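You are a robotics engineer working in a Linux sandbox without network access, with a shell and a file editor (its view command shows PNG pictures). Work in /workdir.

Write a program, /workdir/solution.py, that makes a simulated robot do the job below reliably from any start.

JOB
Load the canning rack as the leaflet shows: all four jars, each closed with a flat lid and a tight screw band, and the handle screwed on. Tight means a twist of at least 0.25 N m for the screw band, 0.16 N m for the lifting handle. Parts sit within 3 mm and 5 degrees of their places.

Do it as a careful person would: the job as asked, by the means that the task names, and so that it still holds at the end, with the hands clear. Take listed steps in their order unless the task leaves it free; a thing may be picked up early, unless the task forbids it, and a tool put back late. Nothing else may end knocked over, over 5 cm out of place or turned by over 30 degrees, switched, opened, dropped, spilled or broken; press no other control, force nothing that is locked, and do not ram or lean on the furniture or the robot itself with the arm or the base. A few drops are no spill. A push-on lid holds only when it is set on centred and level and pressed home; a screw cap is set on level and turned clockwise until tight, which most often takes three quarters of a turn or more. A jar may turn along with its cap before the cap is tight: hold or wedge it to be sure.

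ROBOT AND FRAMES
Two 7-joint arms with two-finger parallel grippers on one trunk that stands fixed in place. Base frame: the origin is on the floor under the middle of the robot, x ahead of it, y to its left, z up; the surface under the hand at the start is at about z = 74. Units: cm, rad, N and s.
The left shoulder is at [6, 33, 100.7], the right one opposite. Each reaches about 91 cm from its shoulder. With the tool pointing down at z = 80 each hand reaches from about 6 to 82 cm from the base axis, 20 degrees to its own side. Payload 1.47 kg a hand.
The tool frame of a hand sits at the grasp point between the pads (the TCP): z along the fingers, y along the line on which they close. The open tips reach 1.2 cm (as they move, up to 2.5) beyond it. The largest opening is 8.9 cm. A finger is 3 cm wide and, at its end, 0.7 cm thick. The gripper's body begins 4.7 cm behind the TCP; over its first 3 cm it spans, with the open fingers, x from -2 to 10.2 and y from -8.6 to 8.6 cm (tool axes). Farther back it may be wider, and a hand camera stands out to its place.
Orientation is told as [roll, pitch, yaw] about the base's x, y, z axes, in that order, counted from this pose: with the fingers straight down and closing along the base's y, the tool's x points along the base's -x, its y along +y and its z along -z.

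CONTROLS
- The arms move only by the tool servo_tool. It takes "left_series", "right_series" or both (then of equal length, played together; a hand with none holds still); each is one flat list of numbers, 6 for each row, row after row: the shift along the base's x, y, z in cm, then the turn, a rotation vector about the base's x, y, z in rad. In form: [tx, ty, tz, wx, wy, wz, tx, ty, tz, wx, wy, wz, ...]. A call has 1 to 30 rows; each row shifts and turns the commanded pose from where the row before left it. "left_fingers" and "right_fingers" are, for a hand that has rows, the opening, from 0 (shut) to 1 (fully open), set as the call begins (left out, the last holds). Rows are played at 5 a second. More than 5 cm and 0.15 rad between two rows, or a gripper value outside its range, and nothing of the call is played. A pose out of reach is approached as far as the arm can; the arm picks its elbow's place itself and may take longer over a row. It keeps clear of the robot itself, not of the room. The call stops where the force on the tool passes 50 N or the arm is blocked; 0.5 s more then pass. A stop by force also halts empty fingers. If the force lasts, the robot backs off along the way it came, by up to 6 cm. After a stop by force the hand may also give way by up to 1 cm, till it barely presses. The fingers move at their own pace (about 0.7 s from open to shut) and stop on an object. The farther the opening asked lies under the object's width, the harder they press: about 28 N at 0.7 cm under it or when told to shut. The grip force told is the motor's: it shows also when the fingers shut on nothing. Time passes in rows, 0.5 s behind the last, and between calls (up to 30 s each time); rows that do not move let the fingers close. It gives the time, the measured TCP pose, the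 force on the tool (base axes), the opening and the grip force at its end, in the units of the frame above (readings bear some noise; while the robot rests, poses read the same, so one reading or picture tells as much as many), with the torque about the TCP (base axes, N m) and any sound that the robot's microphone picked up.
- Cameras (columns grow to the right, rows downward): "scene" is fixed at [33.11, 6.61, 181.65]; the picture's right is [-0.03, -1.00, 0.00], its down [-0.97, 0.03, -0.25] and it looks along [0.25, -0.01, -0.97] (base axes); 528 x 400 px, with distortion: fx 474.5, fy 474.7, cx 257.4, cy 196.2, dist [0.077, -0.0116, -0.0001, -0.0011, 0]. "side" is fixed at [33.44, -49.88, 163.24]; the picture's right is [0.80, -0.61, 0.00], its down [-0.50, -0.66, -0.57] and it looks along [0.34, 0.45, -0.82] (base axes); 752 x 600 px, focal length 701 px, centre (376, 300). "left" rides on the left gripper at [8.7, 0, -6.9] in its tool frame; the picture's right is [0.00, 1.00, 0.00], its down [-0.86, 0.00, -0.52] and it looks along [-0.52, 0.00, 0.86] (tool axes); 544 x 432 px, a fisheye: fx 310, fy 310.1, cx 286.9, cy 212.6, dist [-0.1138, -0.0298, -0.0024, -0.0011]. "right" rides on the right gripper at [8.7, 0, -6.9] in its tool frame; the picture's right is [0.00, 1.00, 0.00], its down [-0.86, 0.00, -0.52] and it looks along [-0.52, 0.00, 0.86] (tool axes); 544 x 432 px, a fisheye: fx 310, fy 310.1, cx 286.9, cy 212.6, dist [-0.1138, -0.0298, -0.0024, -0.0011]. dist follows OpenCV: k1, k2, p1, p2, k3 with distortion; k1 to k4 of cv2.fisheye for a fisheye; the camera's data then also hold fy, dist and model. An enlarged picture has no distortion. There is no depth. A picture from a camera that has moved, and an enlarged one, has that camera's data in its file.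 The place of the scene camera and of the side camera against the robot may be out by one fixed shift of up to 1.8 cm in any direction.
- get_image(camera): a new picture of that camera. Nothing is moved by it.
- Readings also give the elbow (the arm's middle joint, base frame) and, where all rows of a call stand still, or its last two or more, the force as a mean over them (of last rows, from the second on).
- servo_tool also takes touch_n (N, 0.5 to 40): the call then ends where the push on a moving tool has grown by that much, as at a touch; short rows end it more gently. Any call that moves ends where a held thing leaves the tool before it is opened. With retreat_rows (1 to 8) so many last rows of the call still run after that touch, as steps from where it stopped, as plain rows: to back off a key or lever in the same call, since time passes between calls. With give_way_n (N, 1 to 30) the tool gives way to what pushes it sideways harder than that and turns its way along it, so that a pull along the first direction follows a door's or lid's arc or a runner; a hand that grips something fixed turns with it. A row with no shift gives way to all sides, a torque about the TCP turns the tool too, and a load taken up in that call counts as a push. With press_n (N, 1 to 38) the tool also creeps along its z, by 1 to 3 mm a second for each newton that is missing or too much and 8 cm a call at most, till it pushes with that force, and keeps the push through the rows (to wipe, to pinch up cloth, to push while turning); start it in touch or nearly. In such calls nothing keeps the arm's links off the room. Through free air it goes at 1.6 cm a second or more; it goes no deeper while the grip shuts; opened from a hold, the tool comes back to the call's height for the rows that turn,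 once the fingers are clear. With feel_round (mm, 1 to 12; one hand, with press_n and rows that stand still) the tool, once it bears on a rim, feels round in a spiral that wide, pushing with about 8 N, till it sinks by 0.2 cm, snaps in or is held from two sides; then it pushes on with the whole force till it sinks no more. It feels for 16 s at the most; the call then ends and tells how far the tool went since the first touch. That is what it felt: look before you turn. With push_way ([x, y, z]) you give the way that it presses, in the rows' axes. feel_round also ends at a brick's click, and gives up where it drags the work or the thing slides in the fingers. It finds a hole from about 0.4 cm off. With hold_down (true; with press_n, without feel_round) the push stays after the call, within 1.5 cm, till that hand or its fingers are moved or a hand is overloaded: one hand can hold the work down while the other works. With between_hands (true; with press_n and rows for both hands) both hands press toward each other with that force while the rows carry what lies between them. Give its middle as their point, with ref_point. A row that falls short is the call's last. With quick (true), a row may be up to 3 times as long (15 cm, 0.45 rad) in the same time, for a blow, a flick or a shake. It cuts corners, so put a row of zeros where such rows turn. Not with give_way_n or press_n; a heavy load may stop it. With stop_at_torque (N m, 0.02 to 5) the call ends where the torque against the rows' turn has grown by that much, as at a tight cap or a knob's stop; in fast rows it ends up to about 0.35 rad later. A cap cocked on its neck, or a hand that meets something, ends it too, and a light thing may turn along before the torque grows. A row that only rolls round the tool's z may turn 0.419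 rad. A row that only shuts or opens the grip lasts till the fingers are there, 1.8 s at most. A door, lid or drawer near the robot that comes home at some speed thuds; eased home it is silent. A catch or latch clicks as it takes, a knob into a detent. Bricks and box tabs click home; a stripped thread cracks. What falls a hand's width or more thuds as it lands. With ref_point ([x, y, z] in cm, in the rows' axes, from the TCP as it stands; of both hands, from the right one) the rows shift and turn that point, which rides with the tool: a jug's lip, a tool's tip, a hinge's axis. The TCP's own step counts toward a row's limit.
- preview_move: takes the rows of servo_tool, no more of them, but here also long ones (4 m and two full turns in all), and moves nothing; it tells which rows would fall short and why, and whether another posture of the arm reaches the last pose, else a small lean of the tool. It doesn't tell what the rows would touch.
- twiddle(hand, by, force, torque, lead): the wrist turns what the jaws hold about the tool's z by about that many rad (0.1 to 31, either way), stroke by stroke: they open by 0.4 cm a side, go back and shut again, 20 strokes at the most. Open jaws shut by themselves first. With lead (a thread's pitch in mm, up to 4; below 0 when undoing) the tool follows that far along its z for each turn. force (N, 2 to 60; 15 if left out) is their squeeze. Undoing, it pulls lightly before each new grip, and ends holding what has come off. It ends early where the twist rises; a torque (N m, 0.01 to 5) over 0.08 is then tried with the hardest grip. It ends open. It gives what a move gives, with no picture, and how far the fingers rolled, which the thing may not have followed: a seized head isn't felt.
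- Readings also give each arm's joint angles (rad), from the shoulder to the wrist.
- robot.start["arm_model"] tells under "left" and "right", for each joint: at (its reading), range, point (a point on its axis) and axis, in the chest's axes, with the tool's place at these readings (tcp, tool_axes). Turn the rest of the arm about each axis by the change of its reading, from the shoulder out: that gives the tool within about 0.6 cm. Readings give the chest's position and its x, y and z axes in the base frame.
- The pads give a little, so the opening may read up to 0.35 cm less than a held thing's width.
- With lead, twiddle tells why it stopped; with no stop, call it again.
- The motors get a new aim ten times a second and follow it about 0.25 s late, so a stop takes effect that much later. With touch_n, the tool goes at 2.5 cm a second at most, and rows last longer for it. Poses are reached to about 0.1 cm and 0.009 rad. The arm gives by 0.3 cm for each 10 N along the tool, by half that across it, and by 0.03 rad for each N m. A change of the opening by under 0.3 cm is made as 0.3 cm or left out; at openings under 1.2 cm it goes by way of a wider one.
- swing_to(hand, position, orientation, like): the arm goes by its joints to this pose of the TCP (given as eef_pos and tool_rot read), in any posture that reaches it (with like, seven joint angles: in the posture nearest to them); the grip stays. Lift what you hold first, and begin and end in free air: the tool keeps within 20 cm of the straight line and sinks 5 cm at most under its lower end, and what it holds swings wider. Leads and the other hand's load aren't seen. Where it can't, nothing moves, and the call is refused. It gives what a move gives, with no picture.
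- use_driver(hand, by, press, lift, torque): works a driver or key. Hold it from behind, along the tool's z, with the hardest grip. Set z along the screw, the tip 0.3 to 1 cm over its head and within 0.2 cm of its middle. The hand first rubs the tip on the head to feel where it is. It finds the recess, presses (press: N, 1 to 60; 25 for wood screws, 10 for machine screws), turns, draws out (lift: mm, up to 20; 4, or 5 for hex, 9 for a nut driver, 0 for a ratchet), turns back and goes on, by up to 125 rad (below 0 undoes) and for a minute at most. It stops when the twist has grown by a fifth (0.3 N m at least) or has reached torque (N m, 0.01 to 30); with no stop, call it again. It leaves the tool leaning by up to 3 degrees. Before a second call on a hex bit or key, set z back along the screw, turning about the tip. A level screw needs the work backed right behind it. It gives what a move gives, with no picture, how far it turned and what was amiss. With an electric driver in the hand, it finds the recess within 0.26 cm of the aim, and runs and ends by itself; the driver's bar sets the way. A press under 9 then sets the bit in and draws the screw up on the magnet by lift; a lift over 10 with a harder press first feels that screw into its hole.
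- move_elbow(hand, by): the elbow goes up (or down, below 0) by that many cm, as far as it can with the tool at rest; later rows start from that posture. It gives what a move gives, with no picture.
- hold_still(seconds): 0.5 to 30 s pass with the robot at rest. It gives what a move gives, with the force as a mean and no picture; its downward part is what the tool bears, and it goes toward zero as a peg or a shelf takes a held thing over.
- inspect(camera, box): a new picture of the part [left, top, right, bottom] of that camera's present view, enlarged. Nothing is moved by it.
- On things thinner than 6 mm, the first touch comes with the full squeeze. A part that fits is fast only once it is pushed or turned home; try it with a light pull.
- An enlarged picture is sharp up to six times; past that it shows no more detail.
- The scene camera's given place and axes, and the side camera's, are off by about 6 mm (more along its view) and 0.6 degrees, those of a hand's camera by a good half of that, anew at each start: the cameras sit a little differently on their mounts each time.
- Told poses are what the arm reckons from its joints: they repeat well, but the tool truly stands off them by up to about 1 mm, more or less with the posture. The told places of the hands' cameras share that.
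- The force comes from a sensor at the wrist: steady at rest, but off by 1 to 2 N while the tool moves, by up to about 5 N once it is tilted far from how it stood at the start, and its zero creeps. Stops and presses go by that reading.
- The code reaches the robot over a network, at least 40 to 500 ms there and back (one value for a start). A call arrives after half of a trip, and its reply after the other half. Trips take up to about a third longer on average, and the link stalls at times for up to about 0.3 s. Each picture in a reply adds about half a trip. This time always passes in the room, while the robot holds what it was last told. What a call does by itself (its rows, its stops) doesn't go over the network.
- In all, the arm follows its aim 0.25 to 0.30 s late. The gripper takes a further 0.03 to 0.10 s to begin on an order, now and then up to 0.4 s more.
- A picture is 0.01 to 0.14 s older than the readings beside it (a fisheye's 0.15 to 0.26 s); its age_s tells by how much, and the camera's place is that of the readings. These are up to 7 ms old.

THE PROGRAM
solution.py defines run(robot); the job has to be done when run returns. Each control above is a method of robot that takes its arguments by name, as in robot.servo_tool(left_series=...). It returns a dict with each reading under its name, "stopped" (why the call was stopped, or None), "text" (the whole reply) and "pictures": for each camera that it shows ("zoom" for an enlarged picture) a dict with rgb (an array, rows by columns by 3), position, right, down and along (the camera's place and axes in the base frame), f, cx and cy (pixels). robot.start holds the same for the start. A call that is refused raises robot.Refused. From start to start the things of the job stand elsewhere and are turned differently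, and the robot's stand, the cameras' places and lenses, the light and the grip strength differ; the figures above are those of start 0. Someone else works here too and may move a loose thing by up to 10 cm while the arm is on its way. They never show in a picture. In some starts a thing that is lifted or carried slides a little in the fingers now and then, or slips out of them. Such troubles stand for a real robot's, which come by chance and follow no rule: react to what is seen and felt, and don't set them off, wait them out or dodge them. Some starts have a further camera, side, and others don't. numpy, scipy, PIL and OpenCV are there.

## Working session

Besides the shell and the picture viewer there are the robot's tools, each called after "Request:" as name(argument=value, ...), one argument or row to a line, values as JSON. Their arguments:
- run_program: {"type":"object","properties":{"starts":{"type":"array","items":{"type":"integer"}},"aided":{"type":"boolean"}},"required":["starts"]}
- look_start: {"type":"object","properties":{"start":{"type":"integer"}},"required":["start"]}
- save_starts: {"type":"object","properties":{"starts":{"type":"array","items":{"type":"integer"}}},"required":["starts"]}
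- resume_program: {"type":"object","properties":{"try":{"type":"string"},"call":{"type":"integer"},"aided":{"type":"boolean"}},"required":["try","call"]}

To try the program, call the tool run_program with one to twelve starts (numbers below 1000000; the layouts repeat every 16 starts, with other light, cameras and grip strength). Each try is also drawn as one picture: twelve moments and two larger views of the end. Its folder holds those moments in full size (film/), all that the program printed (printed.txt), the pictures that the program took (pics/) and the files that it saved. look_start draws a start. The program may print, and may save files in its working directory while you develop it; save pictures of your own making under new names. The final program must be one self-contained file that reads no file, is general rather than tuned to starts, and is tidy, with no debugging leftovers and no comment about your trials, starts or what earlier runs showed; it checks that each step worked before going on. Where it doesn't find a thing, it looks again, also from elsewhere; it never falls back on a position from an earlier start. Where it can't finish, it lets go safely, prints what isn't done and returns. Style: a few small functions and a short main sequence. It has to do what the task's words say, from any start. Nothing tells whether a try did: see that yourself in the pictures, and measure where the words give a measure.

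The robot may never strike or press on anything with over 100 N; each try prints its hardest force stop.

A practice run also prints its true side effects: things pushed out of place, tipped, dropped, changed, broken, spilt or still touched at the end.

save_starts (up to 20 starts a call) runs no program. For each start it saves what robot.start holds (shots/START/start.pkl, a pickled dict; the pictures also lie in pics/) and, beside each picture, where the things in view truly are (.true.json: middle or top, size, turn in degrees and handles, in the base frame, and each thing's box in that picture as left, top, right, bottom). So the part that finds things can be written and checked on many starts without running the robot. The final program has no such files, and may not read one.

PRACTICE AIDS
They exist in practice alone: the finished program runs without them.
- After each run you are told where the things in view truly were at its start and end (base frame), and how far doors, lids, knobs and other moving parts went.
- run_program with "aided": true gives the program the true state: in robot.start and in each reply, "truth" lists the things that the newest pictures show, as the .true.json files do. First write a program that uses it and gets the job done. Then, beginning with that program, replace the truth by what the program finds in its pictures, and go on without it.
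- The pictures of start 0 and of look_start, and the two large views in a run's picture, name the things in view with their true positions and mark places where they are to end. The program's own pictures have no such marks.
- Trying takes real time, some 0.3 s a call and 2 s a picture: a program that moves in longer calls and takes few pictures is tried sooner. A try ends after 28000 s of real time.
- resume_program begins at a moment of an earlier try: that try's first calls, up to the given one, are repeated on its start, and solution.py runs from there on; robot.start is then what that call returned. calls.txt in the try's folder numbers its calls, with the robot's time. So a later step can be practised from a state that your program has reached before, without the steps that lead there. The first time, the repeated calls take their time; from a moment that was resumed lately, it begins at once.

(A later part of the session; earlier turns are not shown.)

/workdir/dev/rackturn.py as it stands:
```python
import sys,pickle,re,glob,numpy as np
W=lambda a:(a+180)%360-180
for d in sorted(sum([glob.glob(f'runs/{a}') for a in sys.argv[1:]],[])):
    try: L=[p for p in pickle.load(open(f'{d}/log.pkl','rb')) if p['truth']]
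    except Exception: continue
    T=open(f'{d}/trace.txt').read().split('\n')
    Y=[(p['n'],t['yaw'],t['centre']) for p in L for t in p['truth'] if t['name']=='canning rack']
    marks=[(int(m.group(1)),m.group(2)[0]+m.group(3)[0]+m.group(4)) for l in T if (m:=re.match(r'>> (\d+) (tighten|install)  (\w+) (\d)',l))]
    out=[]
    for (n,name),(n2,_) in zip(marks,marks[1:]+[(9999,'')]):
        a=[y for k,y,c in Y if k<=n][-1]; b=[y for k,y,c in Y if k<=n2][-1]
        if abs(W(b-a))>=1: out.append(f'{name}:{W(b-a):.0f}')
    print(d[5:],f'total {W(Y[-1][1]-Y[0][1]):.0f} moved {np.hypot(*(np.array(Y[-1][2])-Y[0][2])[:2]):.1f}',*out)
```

```bash
cd /workdir; cat dev/wrap.py; cat dev/summ.py; ls runs | tail -15; ls dev
```

```text
# ================= development wrapper
import pickle, traceback
np.set_printoptions(precision=2, suppress=True, linewidth=200)
LOG = open('trace.txt', 'w')
class Spy:
    def __init__(s, robot):
        s.r = robot; s.start = dict(robot.start); s.Refused = robot.Refused; s.n = 0; s.log = []; s.state = dict(robot.start); s.truth = None
    def __getattr__(s, name):
        def f(**k):
            r = getattr(s.r, name)(**k); s.n += 1; s.state.update(r)
            h = k.get('hand') or ('left' if 'left_series' in k else 'right')
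            if name != 'get_image':
                g = lambda x: np.array(r[h + '_' + x])
                print('      .', s.n, name[:5], h[0], [a for a in k if a not in ('left_series', 'right_series', 'push_way', 'hand', 'position', 'like', 'orientation')], g('eef_pos'), g('tool_rot'), 'F', g('ft_force'), 'T', g('wrist_torque'), g('finger_gap'), g('grip_force'), (r['stopped'] or '')[:60], file=LOG)
            for line in r['text'].split('\n'):
                if any(x in line for x in ('reach', 'heard', 'sound', 'thud', 'click', 'crack', 'left the tool', 'blocked', 'passed', 'joint limit')):
                    print('   !!', s.n, name, line[:200], file=LOG)
            for p in r.get('pictures', {}).values():
                s.truth = r.get('truth')
                q = dict(p, truth=s.truth, n=s.n, cam=k.get('camera'), rgb=cv2.imencode('.png', p['rgb'])[1], mount=[h.mount for h in s.job.hands if h.name == k.get('camera')], rack=s.job.rack)
                s.log.append(q); print('      pic', len(s.log) - 1, s.n, k.get('camera'), file=LOG)
            return r
        return f
SPY = [None]
def short(a):
    if isinstance(a, Part): return a.name.split()[-1].upper()
    if isinstance(a, Hand): return a.name
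    if isinstance(a, (View, Job)) or hasattr(a, '__next__'): return ''
    if isinstance(a, (list, tuple)): return '[' + ' '.join(short(x) for x in a) + ']'
    if isinstance(a, float): return f'{a:.3f}'
    return str(a)
def error(name, a, r):
    T = SPY[0].truth
    if not T or r is None: return ''
    if name in ('find', 'held_place'):
        part = [x for x in a if isinstance(x, Part)][0]
        c = [np.array(t['centre']) - UP * part.height / 2 for t in T if t['name'] == part.name]
        return 'err ' + str(min((r - x for x in c), key=np.linalg.norm)) if c else 'err none'
    if name == 'find_rack':
        c = [t for t in T if t['name'] == 'canning rack']
        return 'err %s %.1f' % ((a[0].rack - c[0]['centre'])[:2], (np.degrees(a[0].yaw) - c[0]['yaw'] + 45) % 90 - 45) if c else ''
    return ''
def traced(f, name):
    def g(*a, **k):
        if name in ('install', 'tighten', 'stand', 'lift', 'set_down'): print('>>', SPY[0].n, name, *map(short, a), file=LOG)
        r = f(*a, **k); print('  =', SPY[0].n, name, *map(short, a), '->', short(r), error(name, a, r), file=LOG); LOG.flush(); return r
    return g
for name in 'calibrate search find_rack find pick seat place twist lift stand_up stand lay_across install tighten set_down grip free_spot centre_lid'.split():
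    setattr(Job, name, traced(getattr(Job, name), name))
held_place = traced(held_place, 'held_place')
def session(robot, body):
    spy = SPY[0] = Spy(robot); job = spy.job = Job(spy)
    try:
        body(job); print('DONE', spy.n); print('DONE', file=LOG)
    except Exception as e:
        print('FAILED', spy.n, repr(e)[:200]); print('FAILED', traceback.format_exc(), file=LOG)
    try:
        [job.withdraw(h) for h in job.hands]; r = spy.get_image(camera='scene')
        for t in r.get('truth') or []: print('END', t, file=LOG)
    finally:
        pickle.dump(spy.log, open('log.pkl', 'wb')); LOG.close()
def run(robot): session(robot, load_rack)
import sys,glob,re,ast,numpy as np
for d in sorted(glob.glob(f'runs/{sys.argv[1]}_*'),key=lambda d:int(d.split('start')[1])):
    T=open(d+'/trace.txt').read(); L=T.split('\n')
    tw=[re.search(r'-> (\S+)',l).group(1)[1:4] for l in L if re.match(r'  = \d+ twist',l)]
    ev=[]
    last=''
    for l in L:
        if l.startswith('>>'):
            w=l.split()
            if w[2]=='install': last=w[3][0]+w[4]
            if w[2] in('set_down','lift'): ev.append(w[2][:4]+':'+last)
        if '!!' in l:
            k=[x for x in ('left the tool','reach','thud','click','crack','blocked','passed','joint limit','heard') if x in l]
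            ev.append(f"{k[0].split()[0].upper() if k else '?'}@{l.split()[1]}:{last}")
        if 'feel_round' in l: ev.append('feel:'+last)
        if re.match(r'  = \d+ (grip|place|calibrate).*False',l) or re.match(r'  = \d+ find .*-> None',l): ev.append('no'+l.split()[2]+'@'+l.split()[1]+':'+last)
    E=[ast.literal_eval(l[4:]) for l in L if l.startswith('END')]
    s=''
    if E:
        g=lambda n:[t for t in E if t['name']==n]
        rk=g('canning rack')[0]; c=np.array(rk['centre'][:2]); y=np.radians(rk['yaw'])
        cups=[c+6.63*np.array([np.cos(y+np.pi/4+k*np.pi/2),np.sin(y+np.pi/4+k*np.pi/2)]) for k in range(4)]
        for n,z,pl in (('canning jar',78.2,cups),('flat lid',81.5,cups),('screw band',81.2,cups),('lifting handle',81.6,[c])):
            ts=g(n); e=max([min(np.linalg.norm(np.array(t['centre'][:2])-q) for q in pl) for t in ts]+[0]); dz=max([abs(t['centre'][2]-z) for t in ts]+[0]); ti=max([t['tilt'] for t in ts]+[0])
            s+=f" {len(ts)}:{e:.2f}"+(f" dz{dz:.1f}" if dz>.05 else '')+(f" t{ti}" if ti else '')
    print(d[5:],'DONE' if '\nDONE' in T else 'FAILED',s,'|',*tw,'|',*ev)
043_start83
044_start83
044_start84
044_start85
044_start86
044_start88
044_start89
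044_start91
044_start93
044_start95
044_start96
044_start97
044_start98
045_start97
046_start97
aid.py
base.py
cam.py
cups.py
data.py
drops.py
dsum.py
e1.py
e10.py
e11.py
e2.py
e3.py
e4.py
e5.py
e6.py
e7.py
e8.py
e9.py
fk.py
fp.py
ftfit.py
ftfit2.py
head.py
inject.py
lidstat.py
lj.py
m1.py
main.py
main_033.py
main_035.py
main_039.py
main_044.py
mont.py
motion.py
mounts.pkl
moved.py
offs.py
offs2.py
pre.py
r1.py
r2.py
r3.py
r4.py
r5.py
rackmove.py
rackturn.py
realdrops.py
rel.py
resume.py
resume2.py
show.py
summ.py
truthjob.py
truthvis.py
twists.py
vis1.py
vis2.py
vis3.py
wrap.py
x1.py
x2.py
x3.py
x4.py
x5.py
```

```bash
cd /workdir; cat dev/main.py dev/wrap.py > solution.py; diff dev/main_044.py dev/main.py
```

```text
104,105c104,105
< def lying_poses(part, middle, heading, outward):
<     """Tool poses on a lying part: first the one from which it can be stood up, then far-reaching ones."""
---
> def lying_poses(part, middle, heading, outward, shift):
>     """Tool poses on a lying part: the one from which it can be stood up, then far-reaching ones, shifted along it."""
107c107
<     near = middle - 1.5 * way(along) * (part is HANDLE)
---
>     near = middle + shift * way(along) * (part is HANDLE)
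445,446c445,446
<     def close_on(self, above, p, R, shut):
<         """Come down to a pose and shut the fingers; True if nothing was in the way."""
---
>     def close_on(self, above, p, R, shut, short=0.0):
>         """Come down to a pose, or to a touch at most that far short of it, and shut the fingers; True if it did."""
448c448,449
<         return self.move((p, R), step=0.5, touch_n=8) and self.play([STILL], gap=shut)
---
>         down = self.move((p, R), step=0.5, touch_n=8) or self.p[2] < p[2] + short and self.play([[0, 0, 0.1, 0, 0, 0]])
>         return down and self.play([STILL], gap=shut)
467a469
>         self.misses = 0                    # failed grips in a row on a lying part
603,604c605,606
<     def free_spot(self, start, giver, taker, reach=74):
<         """A clear place on the table within that reach of both hands."""
---
>     def free_spot(self, start, giver, taker, reach=74, berth=20):
>         """A clear place on the table, within the reach of both hands and by the berth away from the rack's middle."""
609,611c611,613
<         room = [self.clutter.query(grid)[0] + 2, distance(self.rack) - 11]
<         room += [distance(p) - 1 for things in self.loose.values() for p in things]
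<         strain = [9 - np.min(room, axis=0), distance(taker.shoulder) - reach,
---
>         crowding = [7 - self.clutter.query(grid)[0], berth - distance(self.rack)]
>         crowding += [10 - distance(p) for things in self.loose.values() for p in things]
>         strain = [np.max(crowding, axis=0), distance(taker.shoulder) - reach,
761c763
<         poses = lying_poses(part, middle, heading, hand.outward(middle))
---
>         poses = lying_poses(part, middle, heading, hand.outward(middle), (-1.5, 2.5, -2.5, 0.5)[self.misses % 4])
763c765
<         able[0] &= apart(middle + 10 * way(heading), self.rack) > 16 and from_rack > 16
---
>         able[0] &= apart(middle + 10 * way(heading), self.rack) > 16 and from_rack > 16 and not self.misses
768,769c770,773
<         if hand.close_on(p[2] + 6, p, R, 0.0) and hand.holds(lying.width, slack=1.4):
<             if not (able[0] and hand.holds(lying.width)):
---
>         held = hand.close_on(p[2] + 6, p, R, 0.0, short=1.1) and hand.holds(lying.width, slack=1.4)
>         self.misses = 0 if held else self.misses + 1
>         if held:
>             if not (able[0] and hand.holds(lying.width) and hand.p[2] < p[2] + 0.4):
780c784
<         p, R, spot = hand.p, hand.R, self.free_spot(hand.p, hand, hand, 57)
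---
>         p, R, spot = hand.p, hand.R, self.free_spot(hand.p, hand, hand, reach=57, berth=28)
```

Request:
run_program(
  starts=[101,102,105,106,117,118,121,122,103,104,110,108],
  aided=true,
)

```text
start 101: the program ran to its end; ended at 1102 s after 555 calls; force stops 0; side effects: none; picture: runs/047_start101/film.png
truly, at the start (base frame, cm): canning rack middle [70.4, -6.7, 75.4], turned -2.0 degrees; canning jar middle [60.3, 16.3, 77.3], turned 67.0 degrees; flat lid middle [49.9, 6.7, 76.2], turned -90.0 degrees; canning jar middle [65.0, 29.3, 77.3], turned 100.0 degrees; flat lid middle [50.0, -1.3, 76.2], turned -90.0 degrees; canning jar middle [39.3, -5.8, 77.3], turned 139.0 degrees; flat lid middle [50.0, -9.3, 76.2], turned -90.0 degrees; canning jar middle [75.1, 17.2, 77.3], turned -9.0 degrees; flat lid middle [50.0, -17.3, 76.2], turned -90.0 degrees; screw band middle [55.8, -36.1, 74.7], turned 65.0 degrees; screw band middle [66.3, -31.4, 74.7], turned -62.0 degrees; screw band middle [79.4, -28.9, 74.7], turned 76.0 degrees; screw band middle [55.2, -27.1, 74.7], turned 150.0 degrees; lifting handle middle [80.4, -44.7, 75.7], turned 102.0 degrees; lid stand middle [50.0, -5.3, 75.0], turned -90.0 degrees
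truly, at the end (base frame, cm): canning rack middle [71.2, -6.5, 75.4], turned -10.0 degrees; canning jar middle [76.6, -2.8, 78.2], turned -111.0 degrees; flat lid middle [67.4, -1.0, 81.5], turned -152.0 degrees; canning jar middle [67.3, -1.1, 78.2], turned 26.0 degrees; flat lid middle [76.7, -2.8, 81.5], turned 101.0 degrees; canning jar middle [65.9, -10.4, 78.2], turned 71.0 degrees; flat lid middle [75.2, -12.0, 81.5], turned 162.0 degrees; canning jar middle [75.1, -11.9, 78.2], turned -110.0 degrees; flat lid middle [65.9, -10.5, 81.5], turned -137.0 degrees; screw band middle [67.3, -1.1, 81.2], turned -43.0 degrees; screw band middle [76.6, -2.8, 81.2], turned 75.0 degrees; screw band middle [75.1, -11.9, 81.2], turned -89.0 degrees; screw band middle [65.9, -10.4, 81.2], turned -5.0 degrees; lifting handle middle [71.2, -6.5, 81.6], turned -133.0 degrees
DONE 552

start 102: the program ran to its end; ended at 977 s after 490 calls; force stops 0; side effects: none; picture: runs/047_start102/film.png
truly, at the start (base frame, cm): canning rack middle [68.7, 4.6, 75.4], turned 12.0 degrees; canning jar middle [44.0, 3.6, 77.3], turned 152.0 degrees; flat lid middle [52.0, 12.0, 76.2], turned -90.0 degrees; canning jar middle [69.6, 28.2, 77.3], turned -75.0 degrees; flat lid middle [52.0, 4.0, 76.2], turned -90.0 degrees; canning jar middle [84.3, 28.5, 77.3], turned 62.0 degrees; flat lid middle [52.0, -4.0, 76.2], turned -90.0 degrees; canning jar middle [59.9, 25.1, 77.3], turned -123.0 degrees; flat lid middle [52.0, -12.0, 76.2], turned -90.0 degrees; screw band middle [69.9, -23.5, 74.7], turned 162.0 degrees; screw band middle [61.6, -39.7, 74.7], turned -120.0 degrees; screw band middle [68.8, -12.1, 74.7], turned -89.0 degrees; screw band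 middle [85.3, -34.2, 74.7], turned 178.0 degrees; lifting handle middle [79.8, -41.6, 75.7], turned -9.0 degrees; lid stand middle [52.0, 0.0, 75.0], turned -90.0 degrees
truly, at the end (base frame, cm): canning rack middle [69.2, 4.4, 75.4], turned 11.0 degrees; canning jar middle [65.6, -1.2, 78.2], turned 112.0 degrees; flat lid middle [72.9, 10.0, 81.5], turned -124.0 degrees; canning jar middle [74.8, 0.7, 78.2], turned -128.0 degrees; flat lid middle [74.9, 0.8, 81.5], turned -114.0 degrees; canning jar middle [63.7, 8.0, 78.2], turned 4.0 degrees; flat lid middle [65.6, -1.1, 81.5], turned -136.0 degrees; canning jar middle [72.9, 10.0, 78.2], turned -174.0 degrees; flat lid middle [63.7, 7.9, 81.5], turned -105.0 degrees; screw band middle [65.6, -1.2, 81.2], turned 58.0 degrees; screw band middle [63.7, 8.0, 81.2], turned 152.0 degrees; screw band middle [74.8, 0.7, 81.2], turned 151.0 degrees; screw band middle [72.9, 10.0, 81.2], turned 75.0 degrees; lifting handle middle [69.2, 4.4, 81.6], turned -164.0 degrees
DONE 487

start 105: the program ran to its end; ended at 1091 s after 561 calls; force stops 0; side effects: none; picture: runs/047_start105/film.png
truly, at the start (base frame, cm): canning rack middle [69.5, -3.9, 75.4], turned -173.0 degrees; canning jar middle [71.9, 32.4, 77.3], turned 129.0 degrees; flat lid middle [52.9, 10.0, 76.2], turned -90.0 degrees; canning jar middle [82.8, 23.0, 77.3], turned 154.0 degrees; flat lid middle [52.9, 2.0, 76.2], turned -90.0 degrees; canning jar middle [71.6, 20.7, 77.3], turned 118.0 degrees; flat lid middle [52.8, -6.0, 76.2], turned -90.0 degrees; canning jar middle [56.5, 26.9, 77.3], turned 93.0 degrees; flat lid middle [52.8, -14.0, 76.2], turned -90.0 degrees; screw band middle [38.2, -12.6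, 74.7], turned -7.0 degrees; screw band middle [61.5, -48.0, 74.7], turned -166.0 degrees; screw band middle [89.3, -34.7, 74.7], turned -29.0 degrees; screw band middle [69.1, -36.2, 74.7], turned -32.0 degrees; lifting handle middle [78.6, -25.0, 75.7], turned -15.0 degrees; lid stand middle [52.9, -2.0, 75.0], turned -90.0 degrees
truly, at the end (base frame, cm): canning rack middle [69.5, -3.8, 75.4], turned -179.0 degrees; canning jar middle [74.0, 1.1, 78.2], turned -77.0 degrees; flat lid middle [74.0, 1.0, 81.5], turned 88.0 degrees; canning jar middle [74.3, -8.4, 78.2], turned 17.0 degrees; flat lid middle [64.7, 0.8, 81.5], turned -120.0 degrees; canning jar middle [64.9, -8.6, 78.2], turned 38.0 degrees; flat lid middle [64.9, -8.6, 81.5], turned -150.0 degrees; canning jar middle [64.6, 0.7, 78.2], turned 36.0 degrees; flat lid middle [74.4, -8.4, 81.5], turned 153.0 degrees; screw band middle [64.9, -8.6, 81.2], turned -166.0 degrees; screw band middle [64.6, 0.7, 81.2], turned 109.0 degrees; screw band middle [74.3, -8.4, 81.2], turned 138.0 degrees; screw band middle [74.0, 1.1, 81.2], turned 78.0 degrees; lifting handle middle [69.5, -3.8, 81.6], turned 138.0 degrees
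DONE 558

start 106: the program ran to its end; ended at 1059 s after 489 calls; force stops 0; side effects: none; picture: runs/047_start106/film.png
truly, at the start (base frame, cm): canning rack middle [69.5, 13.6, 75.4], turned 157.0 degrees; canning jar middle [42.9, 20.3, 77.3], turned 97.0 degrees; flat lid middle [51.6, 21.7, 76.2], turned -91.0 degrees; canning jar middle [74.3, 32.1, 77.3], turned 110.0 degrees; flat lid middle [51.4, 13.7, 76.2], turned -91.0 degrees; canning jar middle [60.4, 32.0, 77.3], turned 83.0 degrees; flat lid middle [51.3, 5.7, 76.2], turned -91.0 degrees; canning jar middle [82.9, 37.9, 77.3], turned 20.0 degrees; flat lid middle [51.1, -2.2, 76.2], turned -91.0 degrees; screw band middle [81.8, -32.5, 74.7], turned 28.0 degrees; screw band middle [52.9, -13.1, 74.7], turned -4.0 degrees; screw band middle [68.9, -37.2, 74.7], turned 100.0 degrees; screw band middle [56.8, -33.8, 74.7], turned -83.0 degrees; lifting handle middle [67.8, -17.9, 75.7], turned 59.0 degrees; lid stand middle [51.4, 9.7, 75.0], turned -91.0 degrees
truly, at the end (base frame, cm): canning rack middle [70.1, 13.4, 75.4], turned 153.0 degrees; canning jar middle [68.0, 19.8, 78.2], turned 53.0 degrees; flat lid middle [76.5, 15.5, 81.5], turned -155.0 degrees; canning jar middle [72.3, 7.1, 78.2], turned 57.0 degrees; flat lid middle [64.0, 11.3, 81.5], turned -109.0 degrees; canning jar middle [63.9, 11.3, 78.2], turned 31.0 degrees; flat lid middle [72.4, 7.2, 81.5], turned -100.0 degrees; canning jar middle [76.4, 15.5, 78.2], turned -65.0 degrees; flat lid middle [68.0, 19.8, 81.5], turned -120.0 degrees; screw band middle [76.4, 15.5, 81.2], turned -98.0 degrees; screw band middle [72.3, 7.1, 81.2], turned -109.0 degrees; screw band middle [68.0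, 19.8, 81.2], turned -7.0 degrees; screw band middle [63.9, 11.3, 81.2], turned -176.0 degrees; lifting handle middle [70.1, 13.4, 81.6], turned -112.0 degrees
DONE 486

start 117: the program ran to its end; ended at 979 s after 486 calls; force stops 0; side effects: none; picture: runs/047_start117/film.png
truly, at the start (base frame, cm): canning rack middle [70.4, -6.7, 75.4], turned -2.0 degrees; canning jar middle [60.3, 16.3, 77.3], turned 67.0 degrees; flat lid middle [49.9, 6.7, 76.2], turned -90.0 degrees; canning jar middle [65.0, 29.3, 77.3], turned 100.0 degrees; flat lid middle [50.0, -1.3, 76.2], turned -90.0 degrees; canning jar middle [39.3, -5.8, 77.3], turned 139.0 degrees; flat lid middle [50.0, -9.3, 76.2], turned -90.0 degrees; canning jar middle [75.1, 17.2, 77.3], turned -9.0 degrees; flat lid middle [50.0, -17.3, 76.2], turned -90.0 degrees; screw band middle [55.8, -36.1, 74.7], turned 65.0 degrees; screw band middle [66.3, -31.4, 74.7], turned -62.0 degrees; screw band middle [79.4, -28.9, 74.7], turned 76.0 degrees; screw band middle [55.2, -27.1, 74.7], turned 150.0 degrees; lifting handle middle [80.4, -44.7, 75.7], turned 102.0 degrees; lid stand middle [50.0, -5.3, 75.0], turned -90.0 degrees
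truly, at the end (base frame, cm): canning rack middle [71.0, -6.4, 75.4], turned -5.0 degrees; canning jar middle [76.1, -2.1, 78.2], turned 6.0 degrees; flat lid middle [66.6, -1.2, 81.5], turned -169.0 degrees; canning jar middle [66.7, -1.3, 78.2], turned 9.0 degrees; flat lid middle [76.1, -2.0, 81.5], turned -143.0 degrees; canning jar middle [65.9, -10.7, 78.2], turned 73.0 degrees; flat lid middle [75.2, -11.4, 81.5], turned -157.0 degrees; canning jar middle [75.2, -11.4, 78.2], turned -82.0 degrees; flat lid middle [65.9, -10.6, 81.5], turned -136.0 degrees; screw band middle [66.7, -1.3, 81.2], turned -64.0 degrees; screw band middle [76.1, -2.1, 81.2], turned -179.0 degrees; screw band middle [75.2, -11.4, 81.2], turned -61.0 degrees; screw band middle [65.9, -10.7, 81.2], turned 48.0 degrees; lifting handle middle [71.0, -6.4, 81.6], turned -73.0 degrees
DONE 483

start 118: the program ran to its end; ended at 1036 s after 487 calls; force stops 0; side effects: none; picture: runs/047_start118/film.png
truly, at the start (base frame, cm): canning rack middle [68.7, 4.6, 75.4], turned 12.0 degrees; canning jar middle [44.0, 3.6, 77.3], turned 152.0 degrees; flat lid middle [52.0, 12.0, 76.2], turned -90.0 degrees; canning jar middle [69.6, 28.2, 77.3], turned -75.0 degrees; flat lid middle [52.0, 4.0, 76.2], turned -90.0 degrees; canning jar middle [84.3, 28.5, 77.3], turned 62.0 degrees; flat lid middle [52.0, -4.0, 76.2], turned -90.0 degrees; canning jar middle [59.9, 25.1, 77.3], turned -123.0 degrees; flat lid middle [52.0, -12.0, 76.2], turned -90.0 degrees; screw band middle [69.9, -23.5, 74.7], turned 162.0 degrees; screw band middle [61.6, -39.7, 74.7], turned -120.0 degrees; screw band middle [68.8, -12.1, 74.7], turned -89.0 degrees; screw band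 middle [85.3, -34.2, 74.7], turned 178.0 degrees; lifting handle middle [79.8, -41.6, 75.7], turned -9.0 degrees; lid stand middle [52.0, 0.0, 75.0], turned -90.0 degrees
truly, at the end (base frame, cm): canning rack middle [69.2, 4.4, 75.4], turned 11.0 degrees; canning jar middle [65.5, -1.0, 78.2], turned 114.0 degrees; flat lid middle [72.9, 10.0, 81.5], turned -128.0 degrees; canning jar middle [74.8, 0.8, 78.2], turned -129.0 degrees; flat lid middle [74.9, 0.9, 81.5], turned -114.0 degrees; canning jar middle [63.6, 8.1, 78.2], turned 23.0 degrees; flat lid middle [65.5, -1.0, 81.5], turned -117.0 degrees; canning jar middle [72.9, 10.0, 78.2], turned -177.0 degrees; flat lid middle [63.7, 8.1, 81.5], turned -107.0 degrees; screw band middle [65.5, -1.0, 81.2], turned 61.0 degrees; screw band middle [63.6, 8.1, 81.2], turned 146.0 degrees; screw band middle [74.8, 0.8, 81.2], turned 150.0 degrees; screw band middle [72.9, 10.0, 81.2], turned 70.0 degrees; lifting handle middle [69.2, 4.4, 81.6], turned -128.0 degrees
DONE 484

start 121: the program ran to its end; ended at 997 s after 537 calls; force stops 0; side effects: none; picture: runs/047_start121/film.png
truly, at the start (base frame, cm): canning rack middle [69.5, -3.9, 75.4], turned -173.0 degrees; canning jar middle [71.9, 32.4, 77.3], turned 129.0 degrees; flat lid middle [52.9, 10.0, 76.2], turned -90.0 degrees; canning jar middle [82.8, 23.0, 77.3], turned 154.0 degrees; flat lid middle [52.9, 2.0, 76.2], turned -90.0 degrees; canning jar middle [71.6, 20.7, 77.3], turned 118.0 degrees; flat lid middle [52.8, -6.0, 76.2], turned -90.0 degrees; canning jar middle [56.5, 26.9, 77.3], turned 93.0 degrees; flat lid middle [52.8, -14.0, 76.2], turned -90.0 degrees; screw band middle [38.2, -12.6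, 74.7], turned -7.0 degrees; screw band middle [61.5, -48.0, 74.7], turned -166.0 degrees; screw band middle [89.3, -34.7, 74.7], turned -29.0 degrees; screw band middle [69.1, -36.2, 74.7], turned -32.0 degrees; lifting handle middle [78.6, -25.0, 75.7], turned -15.0 degrees; lid stand middle [52.9, -2.0, 75.0], turned -90.0 degrees
truly, at the end (base frame, cm): canning rack middle [71.4, -3.5, 75.4], turned 177.0 degrees; canning jar middle [76.3, 0.9, 78.2], turned -11.0 degrees; flat lid middle [76.4, 0.9, 81.5], turned 158.0 degrees; canning jar middle [66.5, -7.9, 78.2], turned 78.0 degrees; flat lid middle [67.0, 1.4, 81.5], turned -123.0 degrees; canning jar middle [75.8, -8.5, 78.2], turned -35.0 degrees; flat lid middle [66.5, -7.8, 81.5], turned -152.0 degrees; canning jar middle [66.9, 1.3, 78.2], turned 34.0 degrees; flat lid middle [75.8, -8.5, 81.5], turned 153.0 degrees; screw band middle [66.9, 1.3, 81.2], turned -109.0 degrees; screw band middle [76.3, 0.9, 81.2], turned 31.0 degrees; screw band middle [75.8, -8.5, 81.2], turned 141.0 degrees; screw band middle [66.5, -7.9, 81.2], turned -155.0 degrees; lifting handle middle [71.4, -3.5, 81.6], turned -167.0 degrees
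DONE 534

start 122: the program ran to its end; ended at 984 s after 500 calls; force stops 0; side effects: none; picture: runs/047_start122/film.png
truly, at the start (base frame, cm): canning rack middle [69.5, 13.6, 75.4], turned 157.0 degrees; canning jar middle [42.9, 20.3, 77.3], turned 97.0 degrees; flat lid middle [51.6, 21.7, 76.2], turned -91.0 degrees; canning jar middle [74.3, 32.1, 77.3], turned 110.0 degrees; flat lid middle [51.4, 13.7, 76.2], turned -91.0 degrees; canning jar middle [60.4, 32.0, 77.3], turned 83.0 degrees; flat lid middle [51.3, 5.7, 76.2], turned -91.0 degrees; canning jar middle [82.9, 37.9, 77.3], turned 20.0 degrees; flat lid middle [51.1, -2.2, 76.2], turned -91.0 degrees; screw band middle [81.8, -32.5, 74.7], turned 28.0 degrees; screw band middle [52.9, -13.1, 74.7], turned -4.0 degrees; screw band middle [68.9, -37.2, 74.7], turned 100.0 degrees; screw band middle [56.8, -33.8, 74.7], turned -83.0 degrees; lifting handle middle [67.8, -17.9, 75.7], turned 59.0 degrees; lid stand middle [51.4, 9.7, 75.0], turned -91.0 degrees
truly, at the end (base frame, cm): canning rack middle [70.0, 13.5, 75.4], turned 151.0 degrees; canning jar middle [68.2, 19.9, 78.2], turned 8.0 degrees; flat lid middle [76.4, 15.3, 81.5], turned -135.0 degrees; canning jar middle [71.8, 7.1, 78.2], turned 56.0 degrees; flat lid middle [63.7, 11.7, 81.5], turned -108.0 degrees; canning jar middle [63.6, 11.8, 78.2], turned 28.0 degrees; flat lid middle [71.9, 7.1, 81.5], turned -101.0 degrees; canning jar middle [76.4, 15.3, 78.2], turned -40.0 degrees; flat lid middle [68.2, 19.8, 81.5], turned -166.0 degrees; screw band middle [76.4, 15.3, 81.2], turned -78.0 degrees; screw band middle [71.8, 7.1, 81.2], turned -112.0 degrees; screw band middle [68.2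, 19.9, 81.2], turned -51.0 degrees; screw band middle [63.6, 11.8, 81.2], turned -175.0 degrees; lifting handle middle [70.0, 13.5, 81.6], turned -114.0 degrees
DONE 497

start 103: the program ran to its end; ended at 1004 s after 470 calls; force stops 0; side effects: none; picture: runs/047_start103/film.png
truly, at the start (base frame, cm): canning rack middle [70.9, 4.4, 75.4], turned 176.0 degrees; canning jar middle [42.0, 18.9, 77.3], turned -108.0 degrees; flat lid middle [55.0, 8.4, 76.2], turned -95.0 degrees; canning jar middle [78.0, 31.0, 77.3], turned -52.0 degrees; flat lid middle [54.3, 0.4, 76.2], turned -95.0 degrees; canning jar middle [54.8, 20.8, 77.3], turned -174.0 degrees; flat lid middle [53.6, -7.6, 76.2], turned -95.0 degrees; canning jar middle [65.8, 26.7, 77.3], turned 51.0 degrees; flat lid middle [52.8, -15.5, 76.2], turned -95.0 degrees; screw band middle [70.8, -27.8, 74.7], turned -154.0 degrees; screw band middle [55.5, -26.4, 74.7], turned 24.0 degrees; screw band middle [74.9, -16.3, 74.7], turned -102.0 degrees; screw band middle [91.2, -36.8, 74.7], turned 163.0 degrees; lifting handle middle [53.2, -39.1, 75.7], turned 40.0 degrees; lid stand middle [53.9, -3.6, 75.0], turned -95.0 degrees
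truly, at the end (base frame, cm): canning rack middle [71.7, 4.2, 75.4], turned 175.0 degrees; canning jar middle [67.4, 9.3, 78.2], turned -147.0 degrees; flat lid middle [66.7, -0.1, 81.5], turned -159.0 degrees; canning jar middle [76.8, 8.5, 78.2], turned -170.0 degrees; flat lid middle [76.0, -1.0, 81.5], turned -126.0 degrees; canning jar middle [66.6, -0.1, 78.2], turned 121.0 degrees; flat lid middle [76.8, 8.5, 81.5], turned -176.0 degrees; canning jar middle [75.9, -0.9, 78.2], turned 10.0 degrees; flat lid middle [67.4, 9.3, 81.5], turned -111.0 degrees; screw band middle [66.6, -0.1, 81.2], turned 86.0 degrees; screw band middle [76.8, 8.5, 81.2], turned -143.0 degrees; screw band middle [75.9, -0.9, 81.2], turned 151.0 degrees; screw band middle [67.4, 9.3, 81.2], turned 64.0 degrees; lifting handle middle [71.7, 4.2, 81.6], turned -107.0 degrees
DONE 467

start 104: the program ran to its end; ended at 1039 s after 483 calls; force stops 0; side effects: none; picture: runs/047_start104/film.png
truly, at the start (base frame, cm): canning rack middle [69.6, -6.1, 75.4], turned -82.0 degrees; canning jar middle [65.8, 10.8, 77.3], turned 148.0 degrees; flat lid middle [52.5, -2.7, 76.2], turned -92.0 degrees; canning jar middle [56.1, 23.0, 77.3], turned -11.0 degrees; flat lid middle [52.2, -10.7, 76.2], turned -92.0 degrees; canning jar middle [86.2, 20.6, 77.3], turned -97.0 degrees; flat lid middle [51.9, -18.7, 76.2], turned -92.0 degrees; canning jar middle [76.0, 18.3, 77.3], turned -29.0 degrees; flat lid middle [51.6, -26.7, 76.2], turned -92.0 degrees; screw band middle [76.4, -23.5, 74.7], turned 144.0 degrees; screw band middle [87.1, -41.2, 74.7], turned 59.0 degrees; screw band middle [42.6, -8.0, 74.7], turned 75.0 degrees; screw band middle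 [59.0, -35.3, 74.7], turned 86.0 degrees; lifting handle middle [67.7, -27.8, 75.7], turned -104.0 degrees; lid stand middle [52.0, -14.7, 75.0], turned -92.0 degrees
truly, at the end (base frame, cm): canning rack middle [70.8, -6.0, 75.4], turned -89.0 degrees; canning jar middle [66.1, -10.7, 78.2], turned 81.0 degrees; flat lid middle [75.5, -10.6, 81.5], turned 139.0 degrees; canning jar middle [65.9, -1.4, 78.2], turned -76.0 degrees; flat lid middle [66.2, -10.6, 81.5], turned -149.0 degrees; canning jar middle [75.4, -1.1, 78.2], turned -138.0 degrees; flat lid middle [66.0, -1.3, 81.5], turned -141.0 degrees; canning jar middle [75.5, -10.6, 78.2], turned -168.0 degrees; flat lid middle [75.4, -1.0, 81.5], turned -100.0 degrees; screw band middle [66.1, -10.7, 81.2], turned 8.0 degrees; screw band middle [65.9, -1.4, 81.2], turned -47.0 degrees; screw band middle [75.4, -1.1, 81.2], turned -53.0 degrees; screw band middle [75.5, -10.6, 81.2], turned -110.0 degrees; lifting handle middle [70.8, -6.0, 81.6], turned -166.0 degrees
DONE 480

start 110: the program ran to its end; ended at 936 s after 461 calls; force stops 0; side effects: none; picture: runs/047_start110/film.png
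truly, at the start (base frame, cm): canning rack middle [67.3, 3.4, 75.4], turned -88.0 degrees; canning jar middle [80.1, 25.0, 77.3], turned -8.0 degrees; flat lid middle [43.9, 20.4, 76.2], turned -73.0 degrees; canning jar middle [61.6, 20.5, 77.3], turned -173.0 degrees; flat lid middle [46.2, 12.8, 76.2], turned -73.0 degrees; canning jar middle [71.4, 23.5, 77.3], turned 103.0 degrees; flat lid middle [48.5, 5.1, 76.2], turned -73.0 degrees; canning jar middle [68.8, 36.1, 77.3], turned 70.0 degrees; flat lid middle [50.8, -2.6, 76.2], turned -73.0 degrees; screw band middle [49.3, -29.1, 74.7], turned 52.0 degrees; screw band middle [77.6, -12.3, 74.7], turned 68.0 degrees; screw band middle [84.2, -23.2, 74.7], turned 118.0 degrees; screw band middle [61.7, -27.6, 74.7], turned 160.0 degrees; lifting handle middle [64.8, -17.8, 75.7], turned -170.0 degrees; lid stand middle [47.4, 8.9, 75.0], turned -73.0 degrees
truly, at the end (base frame, cm): canning rack middle [68.4, 3.0, 75.4], turned -93.0 degrees; canning jar middle [63.8, 7.9, 78.2], turned -81.0 degrees; flat lid middle [73.2, 7.4, 81.5], turned -115.0 degrees; canning jar middle [63.4, -1.5, 78.2], turned 125.0 degrees; flat lid middle [63.8, 7.8, 81.5], turned -127.0 degrees; canning jar middle [72.9, -1.9, 78.2], turned -34.0 degrees; flat lid middle [72.9, -2.0, 81.5], turned 142.0 degrees; canning jar middle [73.2, 7.5, 78.2], turned 9.0 degrees; flat lid middle [63.4, -1.4, 81.5], turned -140.0 degrees; screw band middle [73.2, 7.5, 81.2], turned -46.0 degrees; screw band middle [63.4, -1.5, 81.2], turned -61.0 degrees; screw band middle [72.9, -1.9, 81.2], turned -80.0 degrees; screw band middle [63.8, 7.9, 81.2], turned 38.0 degrees; lifting handle middle [68.4, 3.0, 81.6], turned -144.0 degrees
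DONE 458

start 108: the program ran to its end; ended at 946 s after 463 calls; force stops 0; side effects: none; picture: runs/047_start108/film.png
truly, at the start (base frame, cm): canning rack middle [70.5, -3.9, 75.4], turned -66.0 degrees; canning jar middle [46.6, 21.2, 77.3], turned 105.0 degrees; flat lid middle [52.0, 12.0, 76.2], turned -90.0 degrees; canning jar middle [61.0, 38.2, 77.3], turned -53.0 degrees; flat lid middle [52.0, 4.0, 76.2], turned -90.0 degrees; canning jar middle [74.1, 41.6, 77.3], turned 11.0 degrees; flat lid middle [52.0, -4.0, 76.2], turned -90.0 degrees; canning jar middle [59.6, 17.4, 77.3], turned -103.0 degrees; flat lid middle [52.0, -12.0, 76.2], turned -90.0 degrees; screw band middle [43.8, -1.4, 74.7], turned -79.0 degrees; screw band middle [81.5, -28.9, 74.7], turned -8.0 degrees; screw band middle [81.3, -38.7, 74.7], turned 54.0 degrees; screw band middle [56.4, -44.3, 74.7], turned 167.0 degrees; lifting handle middle [63.4, -30.3, 75.7], turned -116.0 degrees; lid stand middle [52.0, 0.0, 75.0], turned -90.0 degrees
truly, at the end (base frame, cm): canning rack middle [70.6, -3.8, 75.4], turned -67.0 degrees; canning jar middle [76.8, -6.1, 78.2], turned 41.0 degrees; flat lid middle [73.0, 2.4, 81.5], turned 173.0 degrees; canning jar middle [64.5, -1.4, 78.2], turned -122.0 degrees; flat lid middle [64.5, -1.3, 81.5], turned -133.0 degrees; canning jar middle [73.0, 2.4, 78.2], turned -125.0 degrees; flat lid middle [76.9, -6.0, 81.5], turned -141.0 degrees; canning jar middle [68.2, -9.9, 78.2], turned -164.0 degrees; flat lid middle [68.3, -9.8, 81.5], turned -134.0 degrees; screw band middle [64.5, -1.4, 81.2], turned 137.0 degrees; screw band middle [68.2, -9.9, 81.2], turned -127.0 degrees; screw band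 middle [76.8, -6.1, 81.2], turned -50.0 degrees; screw band middle [73.0, 2.4, 81.2], turned 6.0 degrees; lifting handle middle [70.6, -3.8, 81.6], turned -164.0 degrees
DONE 460
```

```bash
cd /workdir; python3 dev/summ.py 047; python3 dev/rel.py '047_*'; python3 dev/rackturn.py '047_*'
```

```text
047_start101 DONE  4:0.16 4:0.24 4:0.16 1:0.00 | .30 .39 .40 .16 .39 .38 .31 | nofind@433:H0 lift:H0 nofind@445:H0 lift:H0
047_start102 DONE  4:0.15 4:0.23 4:0.15 1:0.00 | .33 .43 .38 .38 .29 | feel:J2 nofind@356:H0 lift:H0 nofind@368:H0 lift:H0 LEFT@374:H0 nofind@379:H0 lift:H0
047_start103 DONE  4:0.07 4:0.13 4:0.07 1:0.00 | .36 .38 .36 .34 .30 | nofind@358:H0 lift:H0
047_start104 DONE  4:0.13 4:0.23 4:0.13 1:0.00 | .43 .36 .37 .36 .30 | feel:J2 nofind@293:B0 nofind@356:H0 nofind@358:H0 nofind@362:H0 nofind@365:H0 nofind@370:H0 nofind@372:H0 lift:H0
047_start105 DONE  4:0.17 4:0.13 4:0.17 1:0.00 | .38 .36 .43 .14 .29 .33 .29 | feel:J1 nofind@427:H0 lift:H0 LEFT@433:H0 nofind@438:H0 lift:H0 nofind@450:H0 lift:H0
047_start106 DONE  4:0.15 4:0.27 4:0.15 1:0.00 | .36 .42 .33 .34 .27 | nofind@365:H0 lift:H0 nofind@377:H0 lift:H0
047_start108 DONE  4:0.19 4:0.32 4:0.19 1:0.00 | .36 .44 .39 .39 .28 | nofind@352:H0 lift:H0
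047_start110 DONE  4:0.17 4:0.21 4:0.17 1:0.00 | .37 .37 .38 .39 .30 | nofind@349:H0 lift:H0
047_start117 DONE  4:0.10 4:0.18 4:0.10 1:0.00 | .35 .46 .32 .37 .27 | nofind@353:H0 lift:H0 nofind@365:H0 lift:H0 LEFT@371:H0 nofind@376:H0 lift:H0
047_start118 DONE  4:0.15 4:0.29 4:0.15 1:0.00 | .34 .39 .36 .43 .28 | nogrip@67:J1 nofind@361:H0 lift:H0 nofind@373:H0 lift:H0
047_start121 DONE  4:0.14 4:0.14 4:0.14 1:0.00 | .40 .35 .39 .30 .21 .40 .28 | nogrip@28:J2 nofind@30:J2 nofind@413:H0 lift:H0 nofind@425:H0 lift:H0
047_start122 DONE  4:0.13 4:0.08 4:0.13 1:0.00 | .39 .41 .42 .30 .30 .49 .27 | nofind@376:H0 lift:H0 nofind@388:H0 lift:H0
047_start101 3 g 27.5 157 307 446 459(0.30) 460(0.40)
047_start101 2 g 27.9 142 293 440 457(0.40)
047_start101 0 g 27.3 80 168 258 347 437 457(0.16) 458(0.40)
047_start101 1 g 27.5 148 303 448 458(0.39)
047_start102 3 g 27.0 105 217 328 438 457(0.33)
047_start102 2 g 27.5 154 306 451 459(0.44)
047_start102 0 g 27.3 154 307 451 459(0.38)
047_start102 1 g 26.7 153 308 451 459(0.38)
047_start103 3 g 22.5 112 224 333 442 458(0.37)
047_start103 2 g 22.3 158 308 452 458(0.38)
047_start103 0 g 22.3 131 265 395 452 458(0.37)
047_start103 1 g 22.5 155 309 452 459(0.34)
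047_start104 2 g 28.1 157 310 452 460(0.43)
047_start104 3 g 27.8 135 269 404 452 458(0.36)
047_start104 1 g 27.7 152 308 452 458(0.38)
047_start104 0 g 28.1 104 213 325 438 458(0.36)
047_start105 2 g 27.5 159 317 451 458(0.38)
047_start105 3 g 28.3 134 268 398 453 458(0.37)
047_start105 1 g 28.2 158 309 450 460(0.44)
047_start105 0 g 27.6 105 212 317 423 456(0.15) 455 456 455 459(0.30) 460(0.33)
047_start106 3 g 28.0 155 310 451 458(0.36)
047_start106 2 g 27.7 151 303 452 459(0.42)
047_start106 0 g 27.8 157 315 452 458(0.33)
047_start106 1 g 27.6 153 304 451 459(0.35)
047_start108 2 g 27.8 156 309 451 458(0.37)
047_start108 3 g 27.3 108 218 328 439 460(0.45)
047_start108 1 g 27.9 154 311 452 458(0.40)
047_start108 0 g 27.8 132 262 392 452 459(0.39)
047_start110 2 g 27.5 158 313 453 459(0.37)
047_start110 3 g 27.5 135 270 405 453 460(0.38)
047_start110 1 g 27.8 159 314 452 459(0.39)
047_start110 0 g 27.8 156 312 451 458(0.40)
047_start117 3 g 28.2 156 310 451 458(0.36)
047_start117 2 g 28.2 153 308 452 459(0.47)
047_start117 0 g 28.0 111 223 335 446 459(0.33)
047_start117 1 g 27.5 154 311 452 459(0.38)
047_start118 3 g 27.5 107 217 329 443 459(0.35)
047_start118 2 g 27.6 152 305 450 457(0.40)
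047_start118 0 g 27.4 156 310 451 459(0.37)
047_start118 1 g 27.9 153 308 451 459(0.44)
047_start121 2 g 28.2 155 311 452 459(0.41)
047_start121 3 g 27.8 133 269 404 453 459(0.35)
047_start121 1 g 27.0 159 314 452 458(0.40)
047_start121 0 g 27.9 108 220 330 441 459(0.30) 459(0.21) 459(0.40)
047_start122 3 g 28.0 156 311 451 458(0.39)
047_start122 2 g 28.0 159 313 452 460(0.42)
047_start122 0 g 28.0 155 311 451 458(0.42)
047_start122 1 g 27.3 156 309 452 458(0.31) 459(0.30) 460(0.49)
047_start101 total -8 moved 0.8 tB3:-6 tB2:-1 tB0:1 tB1:-2
047_start102 total -1 moved 0.5 tH0:-1
047_start103 total -1 moved 0.8 tB3:-1
047_start104 total -7 moved 1.2 iJ2:-2 tB3:-4 tB1:-1
047_start105 total -6 moved 0.1 iJ1:-2 tB3:-1 tB1:-1 tB0:-2
047_start106 total -4 moved 0.6 tB0:-1 tB1:-2 tH0:-1
047_start108 total -1 moved 0.1 tH0:-1
047_start110 total -5 moved 1.2 tB3:-3 tB1:-1 tH0:-1
047_start117 total -3 moved 0.7 tB3:-1 tB0:-1 tB1:-1
047_start118 total -1 moved 0.5 tB3:1 tB0:-1 tH0:-1
047_start121 total -10 moved 1.9 tB3:-7 tB0:-2 tH0:-1
047_start122 total -6 moved 0.5 tB1:-6
```

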